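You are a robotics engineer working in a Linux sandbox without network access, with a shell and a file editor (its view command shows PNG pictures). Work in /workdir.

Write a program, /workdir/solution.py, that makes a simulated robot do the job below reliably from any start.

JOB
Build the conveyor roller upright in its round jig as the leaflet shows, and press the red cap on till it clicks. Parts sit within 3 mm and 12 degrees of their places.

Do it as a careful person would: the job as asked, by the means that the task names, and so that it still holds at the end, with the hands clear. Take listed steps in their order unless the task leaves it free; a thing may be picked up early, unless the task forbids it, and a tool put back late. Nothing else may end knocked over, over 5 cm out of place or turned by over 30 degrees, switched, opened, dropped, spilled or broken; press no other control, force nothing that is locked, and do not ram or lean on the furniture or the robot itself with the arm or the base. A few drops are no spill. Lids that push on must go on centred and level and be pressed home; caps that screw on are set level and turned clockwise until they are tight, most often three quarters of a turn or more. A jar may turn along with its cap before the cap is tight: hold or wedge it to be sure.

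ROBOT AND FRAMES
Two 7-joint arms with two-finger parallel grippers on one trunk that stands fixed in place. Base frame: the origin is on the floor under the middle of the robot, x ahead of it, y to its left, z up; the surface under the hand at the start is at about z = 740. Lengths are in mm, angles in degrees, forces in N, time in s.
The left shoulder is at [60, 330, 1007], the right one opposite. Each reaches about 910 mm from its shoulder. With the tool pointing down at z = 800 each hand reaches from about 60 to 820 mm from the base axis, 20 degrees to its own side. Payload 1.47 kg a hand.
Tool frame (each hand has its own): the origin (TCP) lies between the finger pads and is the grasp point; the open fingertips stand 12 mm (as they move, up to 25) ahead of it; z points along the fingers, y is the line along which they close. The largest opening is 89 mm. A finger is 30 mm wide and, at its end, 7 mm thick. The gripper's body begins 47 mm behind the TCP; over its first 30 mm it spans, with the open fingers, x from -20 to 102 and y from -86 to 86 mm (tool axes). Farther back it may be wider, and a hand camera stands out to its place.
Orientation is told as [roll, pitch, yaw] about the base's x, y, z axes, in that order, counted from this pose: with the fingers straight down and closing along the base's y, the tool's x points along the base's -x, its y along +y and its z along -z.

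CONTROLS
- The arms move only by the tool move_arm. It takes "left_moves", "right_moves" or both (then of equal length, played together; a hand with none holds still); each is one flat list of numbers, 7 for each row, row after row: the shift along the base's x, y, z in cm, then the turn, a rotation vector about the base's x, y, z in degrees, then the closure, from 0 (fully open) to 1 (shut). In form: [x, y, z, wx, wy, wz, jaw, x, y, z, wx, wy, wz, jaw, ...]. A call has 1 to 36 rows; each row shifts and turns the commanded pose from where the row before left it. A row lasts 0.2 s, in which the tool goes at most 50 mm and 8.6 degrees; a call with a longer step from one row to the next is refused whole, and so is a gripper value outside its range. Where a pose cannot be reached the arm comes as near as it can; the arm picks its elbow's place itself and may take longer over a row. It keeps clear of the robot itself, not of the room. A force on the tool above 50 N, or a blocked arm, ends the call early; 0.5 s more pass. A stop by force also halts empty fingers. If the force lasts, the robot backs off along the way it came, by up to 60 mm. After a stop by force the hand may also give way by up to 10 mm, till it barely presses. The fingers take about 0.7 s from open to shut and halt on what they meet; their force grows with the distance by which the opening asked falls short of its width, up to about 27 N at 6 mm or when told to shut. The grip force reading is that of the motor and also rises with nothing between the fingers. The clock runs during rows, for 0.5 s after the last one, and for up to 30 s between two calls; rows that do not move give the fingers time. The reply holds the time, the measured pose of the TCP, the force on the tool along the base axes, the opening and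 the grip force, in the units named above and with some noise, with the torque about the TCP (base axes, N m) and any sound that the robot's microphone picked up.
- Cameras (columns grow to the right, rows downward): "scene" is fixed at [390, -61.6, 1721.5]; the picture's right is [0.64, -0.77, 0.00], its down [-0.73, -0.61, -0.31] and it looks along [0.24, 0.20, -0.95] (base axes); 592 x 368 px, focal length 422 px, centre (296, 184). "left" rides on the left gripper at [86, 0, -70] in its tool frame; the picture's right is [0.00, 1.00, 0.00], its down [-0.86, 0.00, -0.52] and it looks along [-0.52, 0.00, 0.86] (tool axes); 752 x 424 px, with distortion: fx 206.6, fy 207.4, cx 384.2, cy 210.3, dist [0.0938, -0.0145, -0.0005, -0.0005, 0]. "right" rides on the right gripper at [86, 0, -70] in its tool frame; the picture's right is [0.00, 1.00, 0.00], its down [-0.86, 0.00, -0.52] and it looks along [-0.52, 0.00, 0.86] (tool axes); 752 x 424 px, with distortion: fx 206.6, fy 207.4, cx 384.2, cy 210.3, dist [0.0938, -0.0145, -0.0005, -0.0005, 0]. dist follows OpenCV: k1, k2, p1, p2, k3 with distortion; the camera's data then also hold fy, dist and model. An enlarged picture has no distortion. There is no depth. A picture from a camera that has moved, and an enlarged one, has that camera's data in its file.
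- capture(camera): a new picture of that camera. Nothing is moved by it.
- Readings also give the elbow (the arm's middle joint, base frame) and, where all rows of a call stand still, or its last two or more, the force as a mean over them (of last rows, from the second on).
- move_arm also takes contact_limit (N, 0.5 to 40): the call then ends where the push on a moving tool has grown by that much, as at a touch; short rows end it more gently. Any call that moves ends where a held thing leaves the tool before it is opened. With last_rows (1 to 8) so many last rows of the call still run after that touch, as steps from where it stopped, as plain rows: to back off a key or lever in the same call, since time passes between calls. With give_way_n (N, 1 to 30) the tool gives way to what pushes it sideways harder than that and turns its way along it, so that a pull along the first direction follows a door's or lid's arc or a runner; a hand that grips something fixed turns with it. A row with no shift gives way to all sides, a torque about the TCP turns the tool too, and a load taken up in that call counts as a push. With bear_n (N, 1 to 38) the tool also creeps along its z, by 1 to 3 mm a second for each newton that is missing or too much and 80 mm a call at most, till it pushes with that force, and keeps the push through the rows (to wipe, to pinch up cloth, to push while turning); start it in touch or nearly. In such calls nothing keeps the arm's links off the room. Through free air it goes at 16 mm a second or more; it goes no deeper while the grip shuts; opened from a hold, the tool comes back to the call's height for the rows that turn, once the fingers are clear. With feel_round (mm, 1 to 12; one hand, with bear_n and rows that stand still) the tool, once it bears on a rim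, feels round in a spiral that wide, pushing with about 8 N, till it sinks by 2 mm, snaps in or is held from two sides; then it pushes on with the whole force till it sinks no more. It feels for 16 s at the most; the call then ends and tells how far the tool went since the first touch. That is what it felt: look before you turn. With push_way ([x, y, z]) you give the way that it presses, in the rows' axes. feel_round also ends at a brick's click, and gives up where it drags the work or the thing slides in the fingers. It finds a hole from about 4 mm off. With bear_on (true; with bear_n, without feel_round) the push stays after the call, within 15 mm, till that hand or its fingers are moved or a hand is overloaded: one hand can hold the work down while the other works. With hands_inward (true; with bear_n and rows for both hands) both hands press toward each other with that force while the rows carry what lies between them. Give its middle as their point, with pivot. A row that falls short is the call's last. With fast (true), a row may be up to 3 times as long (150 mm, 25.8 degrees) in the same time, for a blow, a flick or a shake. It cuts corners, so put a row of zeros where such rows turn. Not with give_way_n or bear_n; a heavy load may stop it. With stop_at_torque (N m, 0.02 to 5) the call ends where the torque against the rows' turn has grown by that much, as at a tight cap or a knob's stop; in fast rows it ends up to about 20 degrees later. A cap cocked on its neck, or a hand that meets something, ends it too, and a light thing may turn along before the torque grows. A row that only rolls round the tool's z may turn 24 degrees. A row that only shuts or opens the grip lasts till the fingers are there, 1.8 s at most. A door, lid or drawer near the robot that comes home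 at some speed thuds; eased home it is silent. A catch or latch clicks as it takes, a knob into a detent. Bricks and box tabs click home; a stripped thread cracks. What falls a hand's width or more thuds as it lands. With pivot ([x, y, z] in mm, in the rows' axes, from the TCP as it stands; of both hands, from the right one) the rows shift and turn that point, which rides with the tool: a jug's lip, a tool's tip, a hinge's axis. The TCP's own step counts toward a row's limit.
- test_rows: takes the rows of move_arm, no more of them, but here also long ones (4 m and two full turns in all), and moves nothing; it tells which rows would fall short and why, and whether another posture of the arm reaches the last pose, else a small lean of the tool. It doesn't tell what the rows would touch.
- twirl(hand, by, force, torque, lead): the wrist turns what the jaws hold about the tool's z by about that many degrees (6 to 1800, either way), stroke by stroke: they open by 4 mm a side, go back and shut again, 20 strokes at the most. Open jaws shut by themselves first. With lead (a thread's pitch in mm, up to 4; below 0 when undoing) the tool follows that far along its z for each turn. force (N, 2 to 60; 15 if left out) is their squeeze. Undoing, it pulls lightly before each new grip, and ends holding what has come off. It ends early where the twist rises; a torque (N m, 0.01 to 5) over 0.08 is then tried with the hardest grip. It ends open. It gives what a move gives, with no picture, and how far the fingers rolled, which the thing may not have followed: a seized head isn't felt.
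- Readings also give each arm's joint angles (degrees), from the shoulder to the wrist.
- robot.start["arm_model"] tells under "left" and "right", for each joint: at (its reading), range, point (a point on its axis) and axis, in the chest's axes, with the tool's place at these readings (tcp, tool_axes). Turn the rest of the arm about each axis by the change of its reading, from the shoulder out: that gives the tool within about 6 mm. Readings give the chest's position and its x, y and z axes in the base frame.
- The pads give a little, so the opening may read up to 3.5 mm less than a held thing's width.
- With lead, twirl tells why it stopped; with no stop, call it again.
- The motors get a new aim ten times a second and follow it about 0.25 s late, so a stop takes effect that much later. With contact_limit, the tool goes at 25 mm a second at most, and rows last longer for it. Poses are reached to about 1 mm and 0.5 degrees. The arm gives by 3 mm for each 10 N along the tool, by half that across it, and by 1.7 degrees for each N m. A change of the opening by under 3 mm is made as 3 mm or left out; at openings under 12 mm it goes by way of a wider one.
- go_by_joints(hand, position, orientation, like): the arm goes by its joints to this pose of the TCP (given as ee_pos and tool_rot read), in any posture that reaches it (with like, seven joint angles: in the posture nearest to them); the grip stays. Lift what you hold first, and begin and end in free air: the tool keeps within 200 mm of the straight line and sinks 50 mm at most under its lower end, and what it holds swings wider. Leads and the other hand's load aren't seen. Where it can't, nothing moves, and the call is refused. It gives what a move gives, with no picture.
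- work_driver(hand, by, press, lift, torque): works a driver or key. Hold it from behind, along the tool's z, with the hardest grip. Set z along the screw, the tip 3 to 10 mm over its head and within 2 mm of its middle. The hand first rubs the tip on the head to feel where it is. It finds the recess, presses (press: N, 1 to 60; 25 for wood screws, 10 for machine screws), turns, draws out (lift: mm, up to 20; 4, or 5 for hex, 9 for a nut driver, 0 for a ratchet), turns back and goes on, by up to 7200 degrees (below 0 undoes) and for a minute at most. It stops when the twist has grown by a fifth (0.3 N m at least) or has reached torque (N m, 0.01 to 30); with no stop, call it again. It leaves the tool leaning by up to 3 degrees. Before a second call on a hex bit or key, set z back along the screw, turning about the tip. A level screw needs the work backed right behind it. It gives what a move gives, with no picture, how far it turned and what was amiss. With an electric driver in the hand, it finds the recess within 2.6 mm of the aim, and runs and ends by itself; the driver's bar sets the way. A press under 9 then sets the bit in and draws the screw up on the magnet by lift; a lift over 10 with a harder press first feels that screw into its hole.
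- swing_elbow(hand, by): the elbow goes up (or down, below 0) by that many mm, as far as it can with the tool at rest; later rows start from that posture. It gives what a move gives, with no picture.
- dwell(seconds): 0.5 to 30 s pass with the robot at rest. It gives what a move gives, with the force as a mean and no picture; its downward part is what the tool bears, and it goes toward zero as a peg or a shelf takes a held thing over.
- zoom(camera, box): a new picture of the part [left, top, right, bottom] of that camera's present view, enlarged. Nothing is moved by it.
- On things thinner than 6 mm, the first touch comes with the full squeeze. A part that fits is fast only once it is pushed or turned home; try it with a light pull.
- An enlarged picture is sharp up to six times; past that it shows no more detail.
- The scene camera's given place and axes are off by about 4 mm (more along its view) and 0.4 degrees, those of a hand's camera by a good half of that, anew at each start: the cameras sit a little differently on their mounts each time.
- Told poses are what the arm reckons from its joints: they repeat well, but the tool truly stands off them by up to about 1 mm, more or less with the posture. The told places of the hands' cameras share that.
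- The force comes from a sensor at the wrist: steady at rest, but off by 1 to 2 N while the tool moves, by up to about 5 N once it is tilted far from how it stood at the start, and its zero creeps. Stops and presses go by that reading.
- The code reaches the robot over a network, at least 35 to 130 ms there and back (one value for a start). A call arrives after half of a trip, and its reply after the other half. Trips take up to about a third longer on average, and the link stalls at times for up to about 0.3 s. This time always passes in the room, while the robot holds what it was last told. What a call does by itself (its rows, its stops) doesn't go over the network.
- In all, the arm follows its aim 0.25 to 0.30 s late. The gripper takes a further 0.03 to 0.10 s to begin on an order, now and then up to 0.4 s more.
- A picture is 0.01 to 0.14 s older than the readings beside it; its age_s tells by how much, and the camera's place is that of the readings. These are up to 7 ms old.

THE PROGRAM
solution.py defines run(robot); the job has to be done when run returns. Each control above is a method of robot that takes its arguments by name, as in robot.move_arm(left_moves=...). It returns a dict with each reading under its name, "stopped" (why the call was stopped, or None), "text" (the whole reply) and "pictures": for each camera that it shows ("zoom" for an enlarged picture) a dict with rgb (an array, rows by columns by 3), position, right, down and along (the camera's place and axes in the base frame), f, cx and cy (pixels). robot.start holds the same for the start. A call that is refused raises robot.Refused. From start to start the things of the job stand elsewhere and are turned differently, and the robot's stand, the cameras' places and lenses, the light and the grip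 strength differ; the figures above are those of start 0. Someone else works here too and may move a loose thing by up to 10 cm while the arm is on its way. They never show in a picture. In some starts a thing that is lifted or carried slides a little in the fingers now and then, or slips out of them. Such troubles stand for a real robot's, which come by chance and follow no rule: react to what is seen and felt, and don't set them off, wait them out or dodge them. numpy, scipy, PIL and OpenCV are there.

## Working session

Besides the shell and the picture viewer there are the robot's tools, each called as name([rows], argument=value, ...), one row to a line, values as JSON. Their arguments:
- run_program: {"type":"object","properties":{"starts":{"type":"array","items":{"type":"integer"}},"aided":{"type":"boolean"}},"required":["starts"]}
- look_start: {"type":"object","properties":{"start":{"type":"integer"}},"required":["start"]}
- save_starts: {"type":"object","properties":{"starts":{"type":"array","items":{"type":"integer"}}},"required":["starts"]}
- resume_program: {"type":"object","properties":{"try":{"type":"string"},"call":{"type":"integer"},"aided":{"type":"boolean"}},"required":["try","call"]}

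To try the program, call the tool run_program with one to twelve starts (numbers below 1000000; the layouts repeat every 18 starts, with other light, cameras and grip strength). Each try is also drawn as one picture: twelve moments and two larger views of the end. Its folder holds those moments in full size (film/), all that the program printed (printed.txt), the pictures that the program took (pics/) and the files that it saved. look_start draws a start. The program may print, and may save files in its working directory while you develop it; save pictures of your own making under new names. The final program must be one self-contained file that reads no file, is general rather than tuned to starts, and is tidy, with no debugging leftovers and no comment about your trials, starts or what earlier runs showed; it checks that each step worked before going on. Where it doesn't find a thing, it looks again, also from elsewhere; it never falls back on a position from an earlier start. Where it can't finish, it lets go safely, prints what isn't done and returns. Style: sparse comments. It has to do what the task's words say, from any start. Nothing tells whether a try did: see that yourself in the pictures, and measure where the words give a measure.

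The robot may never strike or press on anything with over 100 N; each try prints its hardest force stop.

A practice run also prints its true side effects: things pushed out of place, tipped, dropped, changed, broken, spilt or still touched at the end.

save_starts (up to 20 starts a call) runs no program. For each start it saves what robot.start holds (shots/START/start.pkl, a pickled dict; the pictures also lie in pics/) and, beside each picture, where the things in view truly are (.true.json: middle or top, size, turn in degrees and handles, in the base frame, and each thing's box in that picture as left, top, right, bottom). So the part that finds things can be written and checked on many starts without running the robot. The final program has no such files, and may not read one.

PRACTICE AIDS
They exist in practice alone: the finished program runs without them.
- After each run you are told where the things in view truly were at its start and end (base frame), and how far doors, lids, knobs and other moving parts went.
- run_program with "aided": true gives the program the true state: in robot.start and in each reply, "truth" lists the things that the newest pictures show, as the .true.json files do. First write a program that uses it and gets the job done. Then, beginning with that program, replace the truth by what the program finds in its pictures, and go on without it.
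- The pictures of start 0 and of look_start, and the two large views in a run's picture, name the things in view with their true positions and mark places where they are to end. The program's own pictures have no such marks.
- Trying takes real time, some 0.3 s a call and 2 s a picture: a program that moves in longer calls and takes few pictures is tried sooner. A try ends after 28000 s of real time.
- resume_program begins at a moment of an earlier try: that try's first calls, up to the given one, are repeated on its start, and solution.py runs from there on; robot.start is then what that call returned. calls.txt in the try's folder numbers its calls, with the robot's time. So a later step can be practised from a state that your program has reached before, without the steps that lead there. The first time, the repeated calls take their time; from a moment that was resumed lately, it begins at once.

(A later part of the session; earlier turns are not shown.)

```bash
cd /workdir; cat dev/p1_geom.py dev/p2_arm.py
```

```text
"""Builds the conveyor roller in its jig.

Parts are pinched with the fingers' corners and the hand leaning, so that the hand's
camera looks down the bore and the hand can follow each part down the shaft.
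Lengths are in mm, angles in degrees.
"""
import re
from dataclasses import dataclass, field, replace
from functools import lru_cache

import cv2
import numpy as np
from scipy import ndimage
from scipy.spatial.transform import Rotation

UP = np.array([0.0, 0.0, 1.0])
TOOL_AT_REST = np.diag([-1.0, 1.0, -1.0])
LEAN = 47.0
SKIM = 1.2
HOVER = 50.0
FULL_OPENING = 89.0
CAMERA_PLACE = np.array([86.0, 0.0, -70.7])
CAMERA_AXES = np.array([[0.0, 1.0, 0.0], [-0.8563, 0.0, -0.5165], [-0.5165, 0.0, 0.8563]])


class Setback(Exception):
    """A step did not work, and may be tried again."""


class GiveUp(Exception):
    """The job cannot be finished."""


# ---------------------------------------------------------------- geometry

def unit(v):
    v = np.asarray(v, float)
    return v / np.linalg.norm(v, axis=-1, keepdims=True)


def length(v):
    return float(np.linalg.norm(v))


def turn(vector):
    return cv2.Rodrigues(np.radians(np.asarray(vector, float)))[0]


def turn_of(matrix):
    return np.degrees(Rotation.from_matrix(matrix).as_rotvec())


def turn_between(a, b):
    axis = np.cross(a, b)
    angle = np.degrees(np.arctan2(length(axis), a @ b))
    return turn(axis / max(length(axis), 1e-9) * angle)


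def heading(azimuth):
    return np.array([np.cos(np.radians(azimuth)), np.sin(np.radians(azimuth)), 0.0])


def azimuth_of(v):
    return float(np.degrees(np.arctan2(v[1], v[0])))


def tilt_of(axis):
    return float(np.degrees(np.arccos(np.clip(axis[2], -1, 1))))


def wrap(angle, period=360.0):
    return (angle + period / 2) % period - period / 2


def leaning(azimuth, lean=LEAN):
    """Tool axes with the fingers leaning toward the azimuth and the camera on the far side."""
    c, s = np.cos(np.radians(lean)), np.sin(np.radians(lean))
    x, z = c * heading(azimuth) + s * UP, s * heading(azimuth) - c * UP
    return np.column_stack([x, np.cross(z, x), z])


def upright_lean(axis):
    """The hand's lean at which an axis, given in the tool frame, stands upright."""
    return float(np.degrees(np.arctan2(axis[0], -axis[2])))


def tip_reach(opening):
    return np.sqrt(52.0 ** 2 - (opening / 2 - 10) ** 2) - 27.0


def finger_corner(opening):
    """The corner of the pads that is lowest in a leaning hand, in the tool frame."""
    return np.array([-15.0, 0.0, tip_reach(opening)])


# ---------------------------------------------------------------- arms

class Kinematics:
    def __init__(self, start, side):
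        model = start["arm_model"][side]
        chest, axes = np.array(start["chest position"]), np.array(start["chest axes"])
        self.zero = np.array(model["at"])
        self.limits = np.array(model["range"]).T
        self.points = np.array(model["point"]) @ axes + chest
        self.axes = unit(np.array(model["axis"]) @ axes)
        self.tcp = np.array(model["tcp"]) @ axes + chest
        self.tool = (np.array(model["tool_axes"]) @ axes).T
        self.shoulder = self.points[0]
        to_wrist = (self.points[5] - self.tcp) @ self.tool
        self.hand_length, self.wrist_offset = -to_wrist[2], length(to_wrist[:2])
        self.outward = np.sign(self.shoulder[1] - chest[1])

    def forward(self, joints):
        rot, shift, points, axes = np.eye(3), np.zeros(3), [], []
        for point, axis, change in zip(self.points, self.axes, joints - self.zero):
            points.append(rot @ point + shift)
            axes.append(rot @ axis)
            step = turn(axis * change)
            shift = shift + rot @ (point - step @ point)
            rot = rot @ step
        return rot @ self.tcp + shift, rot @ self.tool, np.array(points), np.array(axes)

    def wrist(self, pos, rot):
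        """About where the back of the hand and the wrist, which is set off to its side, are for a pose."""
        back = pos - self.hand_length * rot[:, 2]
        return back, back + self.wrist_offset * rot[:, :2] @ unit((self.shoulder - back) @ rot[:, :2])

    def elbow_out(self, points):
        return self.outward * (points[3, 1] - self.shoulder[1])

    def solve(self, pos, rot, seed):
        """Joints for a pose, with the elbow up and off the room at the robot's side."""
        joints = np.array(seed, float)
        liking = np.diag([0.0, 0.0, 1.0, 0.0, 0.45, 0.0, 0.0])
        for _ in range(60):
            at, axes_at, points, axes = self.forward(joints)
            miss = np.r_[pos - at, 4 * turn_of(rot @ axes_at.T)]
            pose_rates = np.vstack([np.radians(np.cross(axes, at - points)).T, 4 * axes.T])
            out = max(self.elbow_out(points) + 10, 0.0)
            out_rates = np.zeros(7)
            if out:
                out_rates[:3] = self.outward * np.radians(np.cross(axes, points[3] - points))[:3, 1]
            step = np.linalg.lstsq(np.vstack([20 * pose_rates, liking, 2 * out_rates, np.eye(7)]),
                                   np.r_[20 * miss, -liking @ joints, -2 * out, np.zeros(7)], rcond=None)[0]
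            step *= min(1.0, 15 / max(np.abs(step).max(), 1e-9))
            joints = np.clip(joints + step, self.limits[0] + 6, self.limits[1] - 6)
            if np.abs(step).max() < 0.2:
                break
        stretch = length(points[5] - points[0])
        if length(miss) > 1.5 or self.elbow_out(points) > 25 or stretch > 644:
            return None
        return joints, length(liking @ joints) + max(stretch - 620, 0)

    def follow(self, joints, pos, rot):
        """The joints after a straight move, made with the least motion as the robot does it."""
        for _ in range(60):
            at, axes_at, points, axes = self.forward(joints)
            miss = np.r_[pos - at, 4 * turn_of(rot @ axes_at.T)]
            if length(miss) < 0.1:
                return joints
            rates = np.vstack([np.radians(np.cross(axes, at - points)).T, 4 * axes.T])
            step = np.linalg.lstsq(rates, miss * min(1.0, 12 / length(miss)), rcond=None)[0]
            joints = np.clip(joints + np.clip(step, -10, 10), self.limits[0] + 3, self.limits[1] - 3)
        return None

    def posture(self, pos, rot):
        bearing = azimuth_of(pos - self.shoulder)
        twist = wrap(bearing - azimuth_of(np.cross(UP, rot[:, 1])))
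        lean = np.degrees(np.arcsin(rot[:, 2] @ heading(bearing)))
        side = -self.outward
        found = [self.solve(pos, rot, [side * bearing, 25, 0, 105, roll, 55 - lean, side * twist - roll])
                 for roll in (0, 60, -60)]
        return min((f for f in found if f), key=lambda f: f[1], default=(None, np.inf))


class Arm:
    def __init__(self, robot, side):
        self.robot, self.side = robot, side
        self.kinematics = Kinematics(robot.start, side)
        self.lens = robot.start["pictures"][side]
        self.mount = np.zeros(3)
        self.opening = FULL_OPENING
        self.parked = self.clicked = False
        self.note(robot.start)
        self.aim, self.aim_rot = self.pos, self.rot

    def note(self, reply):
        def reading(name):
            return np.array(reply[f"{self.side}_{name}"], float)
        self.pos = reading("ee_pos")
        self.rot = Rotation.from_euler("xyz", reading("tool_rot"), degrees=True).as_matrix() @ TOOL_AT_REST
        self.force = reading("mean force" if f"{self.side}_mean force" in reply else "force")
        self.width = float(reading("grip_width"))
        self.joints = reading("joint angles")
        self.stopped = reply["stopped"]
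        self.clicked |= bool(re.search(r"heard:.*(snap|click)", reply["text"]))

    def move(self, pos=None, rot=None, opening=None, step=40.0, rest=0, **options):
        """A straight move. Returns False if it was stopped on the way."""
        pos = self.aim if pos is None else np.asarray(pos, float)
        rot = self.aim_rot if rot is None else rot
        self.opening = self.opening if opening is None else min(opening, FULL_OPENING)
        closure = 1 - self.opening / FULL_OPENING
        start, shift, spin = self.aim, pos - self.aim, turn_of(rot @ self.aim_rot.T)
        count = int(max(1, np.ceil(length(shift) / step), np.ceil(length(spin) / min(7.0, step))))
        rows = [[*shift / count / 10, *spin / count, closure]] * count + [[0] * 6 + [closure]] * rest
        self.aim, self.aim_rot = pos, rot
        for first in range(0, len(rows), 36):
            flat = [float(v) for row in rows[first:first + 36] for v in row]
            self.note(self.robot.move_arm(**{f"{self.side}_moves": flat}, **options))
            if self.stopped:
                if length(spin) > 1 or length(shift) < 1:
                    self.aim, self.aim_rot = self.pos, self.rot
                else:
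                    self.aim = start + unit(shift) * ((self.pos - start) @ unit(shift))
                return False
        return True

    def go(self, pos=None, rot=None, **options):
        """A straight move that is meant to touch nothing."""
        if not self.move(pos, rot, **options):
            raise Setback(f"the {self.side} hand was stopped: {self.stopped}")

    def shift(self, by, **options):
        return self.move(self.aim + by, **options)

    def press_down(self, force):
        self.move(rest=10, bear_n=force, push_way=[0, 0, -1])
        self.aim = self.pos

    def settle(self, pos, rot=None, within=0.5):
        """Moves to pos and takes out what the joints' friction leaves."""
        self.go(pos, rot, step=20, rest=2)
        for _ in range(4):
            if length((pos - self.pos)[:2]) < within:
                break
            self.go(self.aim + 0.7 * (pos - self.pos), rest=2)

    def travel(self, pos, rot, toward=None):
        """A move by the joints through free air, into a posture that suits going straight on to `toward`."""
        joints, _ = self.kinematics.posture(pos if toward is None else toward, rot)
        if joints is not None:
            joints = self.kinematics.follow(joints, pos, rot)
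        if joints is None:
            raise Setback(f"the {self.side} arm does not reach {np.round(pos)}")
        self.parked = False
        try:
            self.swing(pos, rot, joints)
        except self.robot.Refused:
            for between in np.linspace(self.joints, joints, 4)[1:3]:
                at, axes, _, _ = self.kinematics.forward(between)
                at[2] = max(at[2], min(pos[2], self.pos[2]))
                self.try_swing(at, axes, between)
            if not self.try_swing(pos, rot, joints):
                raise Setback(f"the {self.side} arm finds no way to {np.round(pos)}") from None

    def try_swing(self, pos, rot, joints):
        try:
            self.swing(pos, rot, joints)
        except self.robot.Refused:
            return False
        return True

    def swing(self, pos, rot, joints):
        angles = Rotation.from_matrix(rot @ TOOL_AT_REST).as_euler("xyz", degrees=True)
        self.note(self.robot.go_by_joints(hand=self.side, position=pos.tolist(), orientation=angles.tolist(),
                                          like=joints.tolist()))
        self.aim, self.aim_rot = (self.pos, self.rot) if self.stopped else (pos, rot)
        if self.stopped:
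            raise Setback(f"the {self.side} arm was stopped: {self.stopped}")

    def look(self, point, zoom):
        """An enlarged picture round a point."""
        x, y, depth = CAMERA_AXES @ ((point - self.pos) @ self.rot - CAMERA_PLACE - self.mount)
        square = (x * x + y * y) / depth ** 2
        bend = 1 + np.dot(self.lens.get("dist", [0, 0])[:2], [square, square ** 2])
        middle = np.array([self.lens["cx"], self.lens["cy"]]) + self.lens["f"] * bend * np.array([x, y]) / depth
        size = np.array(self.lens["rgb"].shape[1::-1], float)
        half = size / 2 / zoom
        middle = np.clip(middle, half + 0.01, size - half - 0.01)
        picture = self.robot.zoom(camera=self.side, box=np.r_[middle - half, middle + half].tolist())["pictures"]["zoom"]
        rot = np.column_stack([picture["right"], picture["down"], picture["along"]]) @ CAMERA_AXES
        return View(picture, self.pos + rot @ (CAMERA_PLACE + self.mount), (self.pos, rot, self.width))
```

```bash
cd /workdir; cat dev/p3_view.py dev/p4_parts.py
```

```text
# ---------------------------------------------------------------- pictures

class View:
    """An enlarged (so undistorted) picture, with the hand's pose and opening if a hand took it."""

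    def __init__(self, picture, position=None, hand=None):
        self.rgb = np.asarray(picture["rgb"], np.float32)
        self.position = np.array(picture["position"] if position is None else position, float)
        self.axes = np.array([picture["right"], picture["down"], picture["along"]], float)
        self.focal = picture["f"]
        self.middle = np.array([picture["cx"], picture["cy"]]) - 0.5
        self.size = np.array(self.rgb.shape[1::-1])
        self.hand = hand
        self.fields = {}

    def project(self, points):
        local = (points - self.position) @ self.axes.T
        return self.middle + self.focal * local[..., :2] / np.maximum(local[..., 2:], 1.0)

    def onto(self, pixels, z):
        """Where the lines of sight through pixels meet a level plane."""
        rays = (pixels - self.middle) / self.focal @ self.axes[:2] + self.axes[2]
        return self.position + rays * (z - self.position[2]) / rays[..., 2:]

    def scale(self, point):
        """Pixels a millimetre."""
        return self.focal / max((point - self.position) @ self.axes[2], 1.0)

    def sample(self, image, points):
        grid = self.project(points).astype(np.float32)
        return cv2.remap(image, grid, None, cv2.INTER_LINEAR)

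    def edges(self, blur):
        """Edge normals as doubled angles, with faint and strong edges made about equal."""
        if not self.fields:
            soft = cv2.GaussianBlur(np.sqrt(self.rgb + 8), (0, 0), 1.0)
            gx, gy = (cv2.Sobel(soft, cv2.CV_32F, *order, scale=1 / 8) for order in ((1, 0), (0, 1)))
            xx, yy, xy = (gx * gx).sum(2), (gy * gy).sum(2), (gx * gy).sum(2)
            level = cv2.dilate(xx + yy, np.ones((5, 5))) + 8 * np.median(xx + yy) + 0.004
            self.fields[0] = np.dstack([xx - yy, 2 * xy]) / level[..., None]
        blur = round(2 * blur) / 2
        if blur not in self.fields:
            self.fields[blur] = cv2.GaussianBlur(self.fields[0], (0, 0), blur) * float(np.hypot(1, blur))
        return self.fields[blur]

    def shows(self, points):
        """Which points are in the picture and not behind the fingers or the gripper's body."""
        pixels = self.project(points)
        seen = np.all((pixels > 3) & (pixels < self.size - 4), axis=-1)
        if self.hand:
            pos, rot, opening = self.hand
            eye, local = (self.position - pos) @ rot, (points - pos) @ rot
            for low, high in hand_boxes(opening):
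                with np.errstate(divide="ignore", invalid="ignore"):
                    a, b = (low - eye) / (local - eye), (high - eye) / (local - eye)
                enter, leave = np.minimum(a, b).max(-1), np.maximum(a, b).min(-1)
                seen &= ~((enter < leave) & (enter < 1) & (leave > 0))
        return seen


def hand_boxes(opening):
    """The fingers, their links and the gripper's body as boxes in the tool frame."""
    half, tip = opening / 2, tip_reach(opening)
    boxes = [([-25, -52, -150], [27, 52, -45])]
    for low, high in (([-16, half, tip - 41], [16, half + 8, tip + 0.5]),
                      ([-10, half, tip - 56], [10, half + 17, tip - 7]),
                      ([-15, half + 6, -75], [15, half * 0.75 + 53, tip - 44])):
        boxes += [(low, high), ([low[0], -high[1], low[2]], [high[0], -low[1], high[2]])]
    return np.array(boxes, float)


# ---------------------------------------------------------------- fitting shapes to pictures

@dataclass
class Pose:
    """A thing's middle and axes: z along its bore, x square to a flat if it is six-sided."""
    middle: np.ndarray
    rot: np.ndarray = field(default_factory=lambda: np.eye(3))
    match: float = 0.0

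    @property
    def axis(self):
        return self.rot[:, 2]

    def at(self, height):
        return self.middle + height * self.axis

    def changed(self, change):
        return Pose(self.middle + change[:3], turn(change[3:]) @ self.rot)

    def inside(self, pos, rot):
        return Pose((self.middle - pos) @ rot, rot.T @ self.rot, self.match)

    def carried(self, pos, rot):
        return Pose(pos + rot @ self.middle, rot @ self.rot, self.match)


def line(a, b, count):
    """Points of an edge, each with the edge's direction."""
    a, b = np.array(a, float), np.array(b, float)
    return np.stack([np.linspace(a, b, count), np.tile(unit(b - a), (count, 1))], 1)


@lru_cache
def ring(radius, height, count=None):
    count = count or int(np.clip(6 * radius, 24, 60))
    angle = np.linspace(0, 2 * np.pi, count, endpoint=False)
    c, s, zero = np.cos(angle), np.sin(angle), np.zeros(count)
    return np.stack([np.c_[radius * c, radius * s, zero + height], np.c_[-s, c, zero]], 1)


@lru_cache
def hexagon(across, height):
    sides = [(heading(a) * across / 2 + height * UP, heading(a + 90) * across * 0.24) for a in range(0, 360, 60)]
    return np.concatenate([line(middle - half, middle + half, 8) for middle, half in sides])


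@lru_cache
def toothed(count, root, tip, height):
    flanks = [line([root + 0.8, side * 2.2, height], [tip - 0.6, side * 1.35, height], 2) for side in (-1, 1)]
    tooth = np.concatenate(flanks + [ring(tip, height, 1), ring(root, height, 1) @ turn(UP * 180 / count)])
    return np.concatenate([tooth @ turn(UP * 360 * k / count) for k in range(count)])


@dataclass(frozen=True)
class Shape:
    """A turned part. Heights count from its middle."""
    barrels: tuple          # radius, bottom, top
    rings: tuple            # radius, height
    hexagons: tuple = ()    # width across flats, height
    bore: float = 0.0
    teeth: tuple = ()       # count, root radius, tip radius, height of the faces
    prism: tuple = ()       # width across flats, bottom, top

    def outline(self, eye):
        """The edges that are seen from a place in the part's own frame."""
        edges = [ring(*r) for r in self.rings] + [hexagon(*h) for h in self.hexagons]
        away = length(eye[:2])
        uprights = [(radius, azimuth_of(eye) + side * np.degrees(np.arccos(radius / away)), bottom, top)
                    for radius, bottom, top in self.barrels if away > radius for side in (-1, 1)]
        if self.prism:
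            uprights += [(self.prism[0] / np.sqrt(3), angle, *self.prism[1:]) for angle in range(30, 360, 60)]
        for radius, angle, bottom, top in uprights:
            count = int(min((top - bottom) * away / length(eye) / 1.2, 40))
            if count > 1:
                edges.append(line(*(radius * heading(angle) + z * UP for z in (bottom + 1, top - 1)), count))
        if self.teeth:
            edges.append(toothed(*self.teeth) * np.array([1, 1, np.sign(eye[2])]))
        edges = np.concatenate(edges)
        return edges[~self.hides(edges[:, 0], eye)]

    def hides(self, points, eye):
        ray = eye - points
        ray[np.abs(ray) < 1e-6] = 1e-6
        nearest = -(points * ray)[:, :2].sum(1) / (ray * ray)[:, :2].sum(1)
        hidden = np.zeros(len(points), bool)
        cores = ((self.prism[0] / 2 + 0.4, *self.prism[1:]),) if self.prism else ()
        for radius, bottom, top in self.barrels + cores:
            enter, leave = np.clip(np.sort([(z - points[:, 2]) / ray[:, 2] for z in (bottom + 0.1, top - 0.1)], 0), 0, 1)
            off = [np.hypot(*(points + t[:, None] * ray)[:, :2].T) for t in (np.clip(nearest, enter, leave), enter, leave)]
            hidden |= (enter < leave) & (off[0] < radius - 0.05) & (np.maximum(off[1], off[2]) > self.bore + 0.05)
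        return hidden


def matches(views, shape, pose, changes, blur):
    """How well the shape's edges lie on edges in the pictures, for each small change (shift, turn) of its pose."""
    total, count = np.zeros(len(changes)), 0
    spins = Rotation.from_rotvec(changes[:, 3:], degrees=True).as_matrix().transpose(0, 2, 1)
    for view in views:
        edges = shape.outline((view.position - pose.middle) @ pose.rot) @ pose.rot.T
        edges = edges[view.shows(edges[:, 0] + pose.middle)]
        if len(edges):
            points = edges[:, 0] @ spins + (pose.middle + changes[:, :3])[:, None]
            way = view.project(edges[:, 0] + pose.middle + 0.1 * edges[:, 1]) - view.project(edges[:, 0] + pose.middle)
            angle = 2 * np.arctan2(way[:, 1], way[:, 0])
            found = view.sample(view.edges(blur * view.scale(pose.middle)), points)
            total -= found[..., 0] @ np.cos(angle) + found[..., 1] @ np.sin(angle)
            count += len(edges)
    return total / max(count, 30)


def rows_of(spread):
    spread = np.diag(spread) if np.ndim(spread) == 1 else np.array(spread)
    return spread[np.any(spread != 0, axis=1)]


def fit(views, shape, guess, spread, blurs=(1.2, 0.6, 0.3, 0.1), trust=0.004):
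    """The pose that suits the pictures best. The rows of `spread` are the changes to be reckoned with."""
    spread = rows_of(spread)
    random = np.random.default_rng(0)
    mean, scatter = np.zeros(len(spread)), np.eye(len(spread))
    pose = guess
    for blur in blurs:
        scatter = 1.5 * scatter + 0.003 * np.eye(len(spread))
        for _ in range(5):
            steps = random.multivariate_normal(0 * mean, scatter, 70 * len(spread))
            merit = matches(views, shape, pose, steps @ spread, blur) - trust * ((mean + steps) ** 2).sum(1)
            best = steps[np.argsort(-merit)[:8 * len(spread)]]
            mean, scatter = mean + best.mean(0), 0.7 * best.T @ best / len(best) + 0.15 * scatter
            pose = pose.changed(best.mean(0) @ spread)
    pose.match = match_of(views, shape, pose)
    return pose


def fit_closely(views, shape, guess, spread):
    """Like fit, for a good guess, from which edges near by must not draw the shape away."""
    spread = rows_of(spread)
    steps = np.random.default_rng(0).normal(size=(500 * len(spread), len(spread)))
    merit = matches(views, shape, guess, steps @ spread, 0.25) - 0.004 * (steps ** 2).sum(1)
    start = guess.changed(steps[merit.argmax()] @ spread)
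    return best_of(fit(views, shape, start, spread / 3, blurs=(0.2, 0.1)), fit(views, shape, guess, spread))


def best_of(*poses):
    return max(poses, key=lambda pose: pose.match)


def match_of(views, shape, pose, blur=0.15):
    return float(matches(views, shape, pose, np.zeros((1, 6)), blur)[0])


def fit_flats(views, shape, pose):
    """Finds how a six-sided thing is turned, and fits it anew."""
    pose = max((Pose(pose.middle, pose.rot @ turn(UP * angle)) for angle in range(-30, 30, 2)),
               key=lambda turned: match_of(views, shape, turned, 0.25))
    return fit(views, shape, pose, along(pose.rot, [0.3, 0.3, 0.5, 1.5, 1.5, 2]), blurs=(0.25, 0.1))


def along(rot, spread):
    """Shifts along, and turns about, the given axes."""
    return np.diag(spread) @ np.kron(np.eye(2), rot.T)


class Pads:
    """The free edges of the finger pads, in the tool frame."""

    def __init__(self, opening):
        tip, half = tip_reach(opening), opening / 2 + 0.5
        self.edges = np.concatenate([edge for y in (-half, half) for edge in (
            line([-11, y, tip], [11, y, tip], 24), line([-15, y, tip - 4], [-15, y, tip - 32], 24))])

    def outline(self, eye):
        return self.edges


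def best_fit(views, shape, guesses, spread, **options):
    return best_of(*(fit(views, shape, guess, spread, **options) for guess in guesses))


# ---------------------------------------------------------------- the parts

@dataclass(frozen=True)
class Part:
    name: str
    colour: str
    width: float
    height: float
    shape: Shape
    reversible: bool = True
    sure: float = 0.6       # a match that leaves no doubt

    @property
    def six_sided(self):
        return bool(self.shape.hexagons)

    def span(self, held):
        """The width between the fingers for a pose in the tool frame."""
        return self.height if abs(held.axis[1]) > 0.7 else self.width

    def rims(self, pose):
        points = np.concatenate([ring(self.width / 2, h * self.height, 12)[:, 0] for h in np.linspace(-0.5, 0.5, 9)])
        return pose.middle + points @ pose.rot.T


def both_ends(*pairs):
    return tuple((size, side * height) for size, height in pairs for side in (1, -1))


def tube(name, colour, width, height, bore):
    outer, half = width / 2, height / 2
    return Part(name, colour, width, height,
                Shape(((outer, -half, half),), both_ends((outer, half - 0.6), (bore / 2, half)), bore=bore / 2))


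WHEEL = Part("black wheel", "black", 50, 14, Shape(
    ((25, -3.5, 3.5), (10.5, -7, 7)), both_ends((25, 4), (21, 5), (20, 3.5), (10.5, 7)), both_ends((10.5, 7)), 5.8),
    sure=0.52)
GEAR = Part("orange gear", "orange", 42, 16, Shape(
    ((17.5, -5, 5), (10.5, -8, 8)), both_ends((10.5, 8)), both_ends((10.5, 8)), 5.8, teeth=(18, 17.7, 21.6, 5)),
    sure=0.5)
LONG_SPACER = tube("white spacer", "white", 19, 36, 12.2)
SHORT_SPACER = tube("blue spacer", "blue", 19, 22, 12.2)
BUSH = tube("yellow bush", "yellow", 22, 14, 8.5)
CAP = Part("red cap", "red", 16, 14, Shape(
    ((8, -7, 4.5), (5, 4.5, 7)), ((8, -7), (8, 4.5), (5, 7), (4, -7))), reversible=False)
JIG = Part("jig", "grey", 90, 41, Shape(
    ((45, -20.5, -4), (16, -4, 20)), ((45, -20.5), (45, -4), (15.6, 20.5), (5, 20.5))), reversible=False)
JIG_BASE = Shape(JIG.shape.barrels[:1], JIG.shape.rings[:2])
SHAFT = Part("shaft", "grey", 11.5, 165, Shape(
    ((4.9, -80.5, -60.5), (9, -60.5, -56.5), (4, 59.5, 80)), ((3, -82.5), (9, -60.5), (9, -56.5), (2.6, 82.5)),
    prism=(10, -56.5, 55.5)), reversible=False, sure=0.42)
ORDER = (SHAFT, WHEEL, LONG_SPACER, WHEEL, SHORT_SPACER, WHEEL, GEAR, BUSH, CAP)
COLLAR = 4.0
BOTTOM_PIN = 22.0
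TOP_PIN = 27.0
BOARD_THICKNESS = 6.0
BOARD_COLOUR = np.array([0.42, 0.57, 0.49], np.float32)
HUES = {"red": -3, "orange": 26, "yellow": 54, "blue": 217}


# ---------------------------------------------------------------- finding parts

def greenish(view):
    red, green, blue = cv2.split(cv2.GaussianBlur(view.rgb, (0, 0), 1.0))
    return (green * green > 1.27 * red * blue) & (green > 1.08 * red) & (green > blue) & (green > 35)


def coloured(view, colour):
    """How much each pixel is of a colour, from 0 to 1, judged against the board's green."""
    board = greenish(view)
    if colour == "grey":
        return ~board
    gain = BOARD_COLOUR / np.median(view.rgb[board], 0) if board.mean() > 0.03 else np.float32(1 / 255)
    hue, saturation, value = cv2.split(cv2.cvtColor(cv2.GaussianBlur(view.rgb, (0, 0), 0.7) * gain, cv2.COLOR_RGB2HSV))
    if colour == "black":
        return (value < 0.4) & (saturation < 0.4) & ~(board & (value > 0.25))
    if colour == "white":
        return np.clip((value * (1 - saturation) - 0.48) / 0.25, 0, 1)
    reach = {"red": 17, "orange": 12, "yellow": 16, "blue": 20}[colour]
    return (np.abs(wrap(hue - HUES[colour])) < reach) & (saturation > 0.38) & (value > 0.15)


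def spots(view, part, floor, hidden=None):
    """The pixels where a patch of the part's colour and size stands out most, each with its contrast."""
    scale = view.scale(view.onto(view.size / 2, floor))
    size = max(3, int(13 * scale) | 1)
    mask = coloured(view, part.colour).astype(np.float32)
    if hidden is not None:
        mask[hidden] = 0
    mask = cv2.morphologyEx(mask, cv2.MORPH_CLOSE, cv2.getStructuringElement(cv2.MORPH_ELLIPSE, (size, size)))
    radius = scale * part.width / 2
    inner, outer = (ndimage.gaussian_filter(mask, share * radius) for share in (0.6, 1.3))
    contrast = inner - outer
    peaks = np.argwhere((contrast == ndimage.maximum_filter(contrast, int(2 * radius))) & (contrast > 0.13))
    found = [(float(contrast[row, column]), np.array([column, row], float)) for row, column in peaks]
    return sorted(found, key=lambda spot: -spot[0])


def upright_guesses(view, part, pixel, floor):
    tall = part.height > 1.5 * part.width
    return [Pose(view.onto(pixel, floor + part.height / 2 + rise) - rise * UP)
            for rise in ((0, part.height / 2) if tall else (0,))]


def other_guesses(view, part, pixel, floor):
    """The part propped on an edge, on its side or upside down."""
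    ways = [(18, azimuth) for azimuth in (0, 90, 180, 270)]
    ways += [(90, azimuth) for azimuth in range(0, 180 if part.reversible else 360, 30)]
    ways += [] if part.reversible else [(180, 0)]
    return [Pose(view.onto(pixel, floor + (part.width if tilt == 90 else part.height) / 2),
                 turn(tilt * heading(azimuth + 90))) for tilt, azimuth in ways]


def fit_part(views, part, guess, shift=2.5, tilt=7.0):
    spread = along(guess.rot, [shift] * 3 + [tilt, tilt, 6 if part.shape.teeth else 0])
    pose = fit_closely(views, replace(part.shape, hexagons=()), guess, spread)
    return fit_flats(views, part.shape, pose) if part.six_sided else pose


def flipped(pose):
    return Pose(pose.middle, pose.rot @ turn([180, 0, 0]), pose.match)


def colour_share(view, part, pose):
    """How much of the part's body, as the pose puts it in the picture, has the part's colour."""
    body = Pose(pose.middle, 0.8 * pose.rot)
    return float(view.sample(coloured(view, part.colour).astype(np.float32), part.rims(body)[None]).mean())


def recognise(view, part, pixels, floor):
    """The part's pose at one of the pixels, the first that leaves no doubt or else the likeliest."""
    best = None
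    for guesses in (upright_guesses, other_guesses):
        for pixel in pixels:
            poses = [fit_part([view], part, guess) for guess in guesses(view, part, pixel, floor)]
            best = best_of(*poses, best or poses[0])
            if best.match > part.sure:
                return best
    return best if best and best.match > 0.65 * part.sure else None


def shaft_guesses(view, floor, count=3):
    """Both ways round along the thin streaks that differ most from the board."""
    board = greenish(view)
    if board.mean() < 0.03:
        return []
    z, pitch = floor + 14, 2.0
    middle = view.onto(view.size / 2, z)
    steps = np.arange(-200, 201) * pitch
    points = middle + np.stack([*np.meshgrid(steps, steps, indexing="ij"), np.zeros((len(steps),) * 2)], -1)
    unlike = np.linalg.norm(view.rgb / np.median(view.rgb[board], 0) - 1, axis=2).clip(0, 0.5).astype(np.float32)
    flat = view.sample(np.maximum(unlike, np.float32(0.5) * ~board), points)
    flat[~view.shows(points)] = 0.5
    offsets = np.stack(np.meshgrid(*[np.arange(-42, 43) * pitch] * 2, indexing="ij"), -1)
    found = []
    for azimuth in range(0, 180, 5):
        ahead, aside = offsets @ heading(azimuth)[:2], offsets @ heading(azimuth + 90)[:2]
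        strips = [np.float32((np.abs(ahead) < 78) & (np.abs(aside - at) < 3.5)) for at in (0, -14, 14)]
        streak, left, right = (cv2.filter2D(flat, -1, strip / strip.sum()) for strip in strips)
        contrast = streak - np.maximum(left, right)
        peak = np.unravel_index(contrast.argmax(), contrast.shape)
        found.append((contrast[peak], azimuth, points[peak]))
    guesses = []
    for contrast, azimuth, point in sorted(found, key=lambda f: -f[0]):
        if contrast > 0.05 and len(guesses) < 2 * count and all(length(g.middle - point) > 50 for g in guesses):
            guesses += [Pose(point, lying(azimuth + way)) for way in (0, 180)]
    return guesses


def lying(azimuth):
    return np.column_stack([UP, heading(azimuth - 90), heading(azimuth)])


def fit_lying_shaft(views, guess, tilts=(0,)):
    guesses = [Pose(guess.at(shift), guess.rot @ turn([0, tilt, 0])) for shift in (-9, 0, 9) for tilt in tilts]
    rough = best_fit(views, SHAFT.shape, guesses, along(guess.rot, [6, 2, 4, 1.5, 1.5, 4]))
    return fit(views, SHAFT.shape, rough, along(rough.rot, [2, 0.5, 1.5, 0.3, 0.7, 4]), blurs=(0.6, 0.3, 0.1))


def fit_held(view, part, expected):
    """The pose of a part between the fingers, in which it may have slid down or swivelled."""
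    rot = view.hand[1]
    spin = [0, 0, 0, *expected.axis * (part.six_sided or part is SHAFT)]
    sliding = np.r_[along(rot, [0.7, 0.2, 0.7, 0, 0, 0]), [[0, 0, 2.5, 0, 0, 0], spin]]
    swivelling = np.r_[along(rot, [1, 0.2, 1, 0, 1 if part is SHAFT else 4, 0]), [[0, 0, 1.5, 0, 0, 0], spin]]
    slid = best_of(*(fit_closely([view], part.shape, expected.changed(np.r_[-sunk * UP, 0, 0, 0]), sliding)
                     for sunk in ((0, 7, 14) if part.height > 20 else (0, 5))))
    poses = [fit_closely([view], part.shape, slid, swivelling)]
    if max(slid.match, poses[0].match) < min(part.sure, expected.match - 0.08):
        swivels = [slid.changed(np.r_[0, 0, 0, pitch * rot[:, 1]]) for pitch in (-30, -18, -7, 7, 18, 30)]
        poses += [fit_closely([view], part.shape, guess, 2 * swivelling) if part is SHAFT else fit_part([view], part, guess)
                  for guess in swivels]
    swivelled = best_of(*poses)
    return swivelled if swivelled.match > slid.match + (0.01 if part is SHAFT else 0.07) else slid


def shaft_top(free):
    """The shape of as much of the standing shaft as sticks out, with heights counted from its tip."""
    pin, rings = ((4, -min(free, 23), -2.5),), ((2.6, 0), (4, -2.5))
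    if free < TOP_PIN + 5:
        return Shape(pin, rings)
    return Shape(pin, rings, ((10, -TOP_PIN),), prism=(10, -min(free, 55), -TOP_PIN))
```

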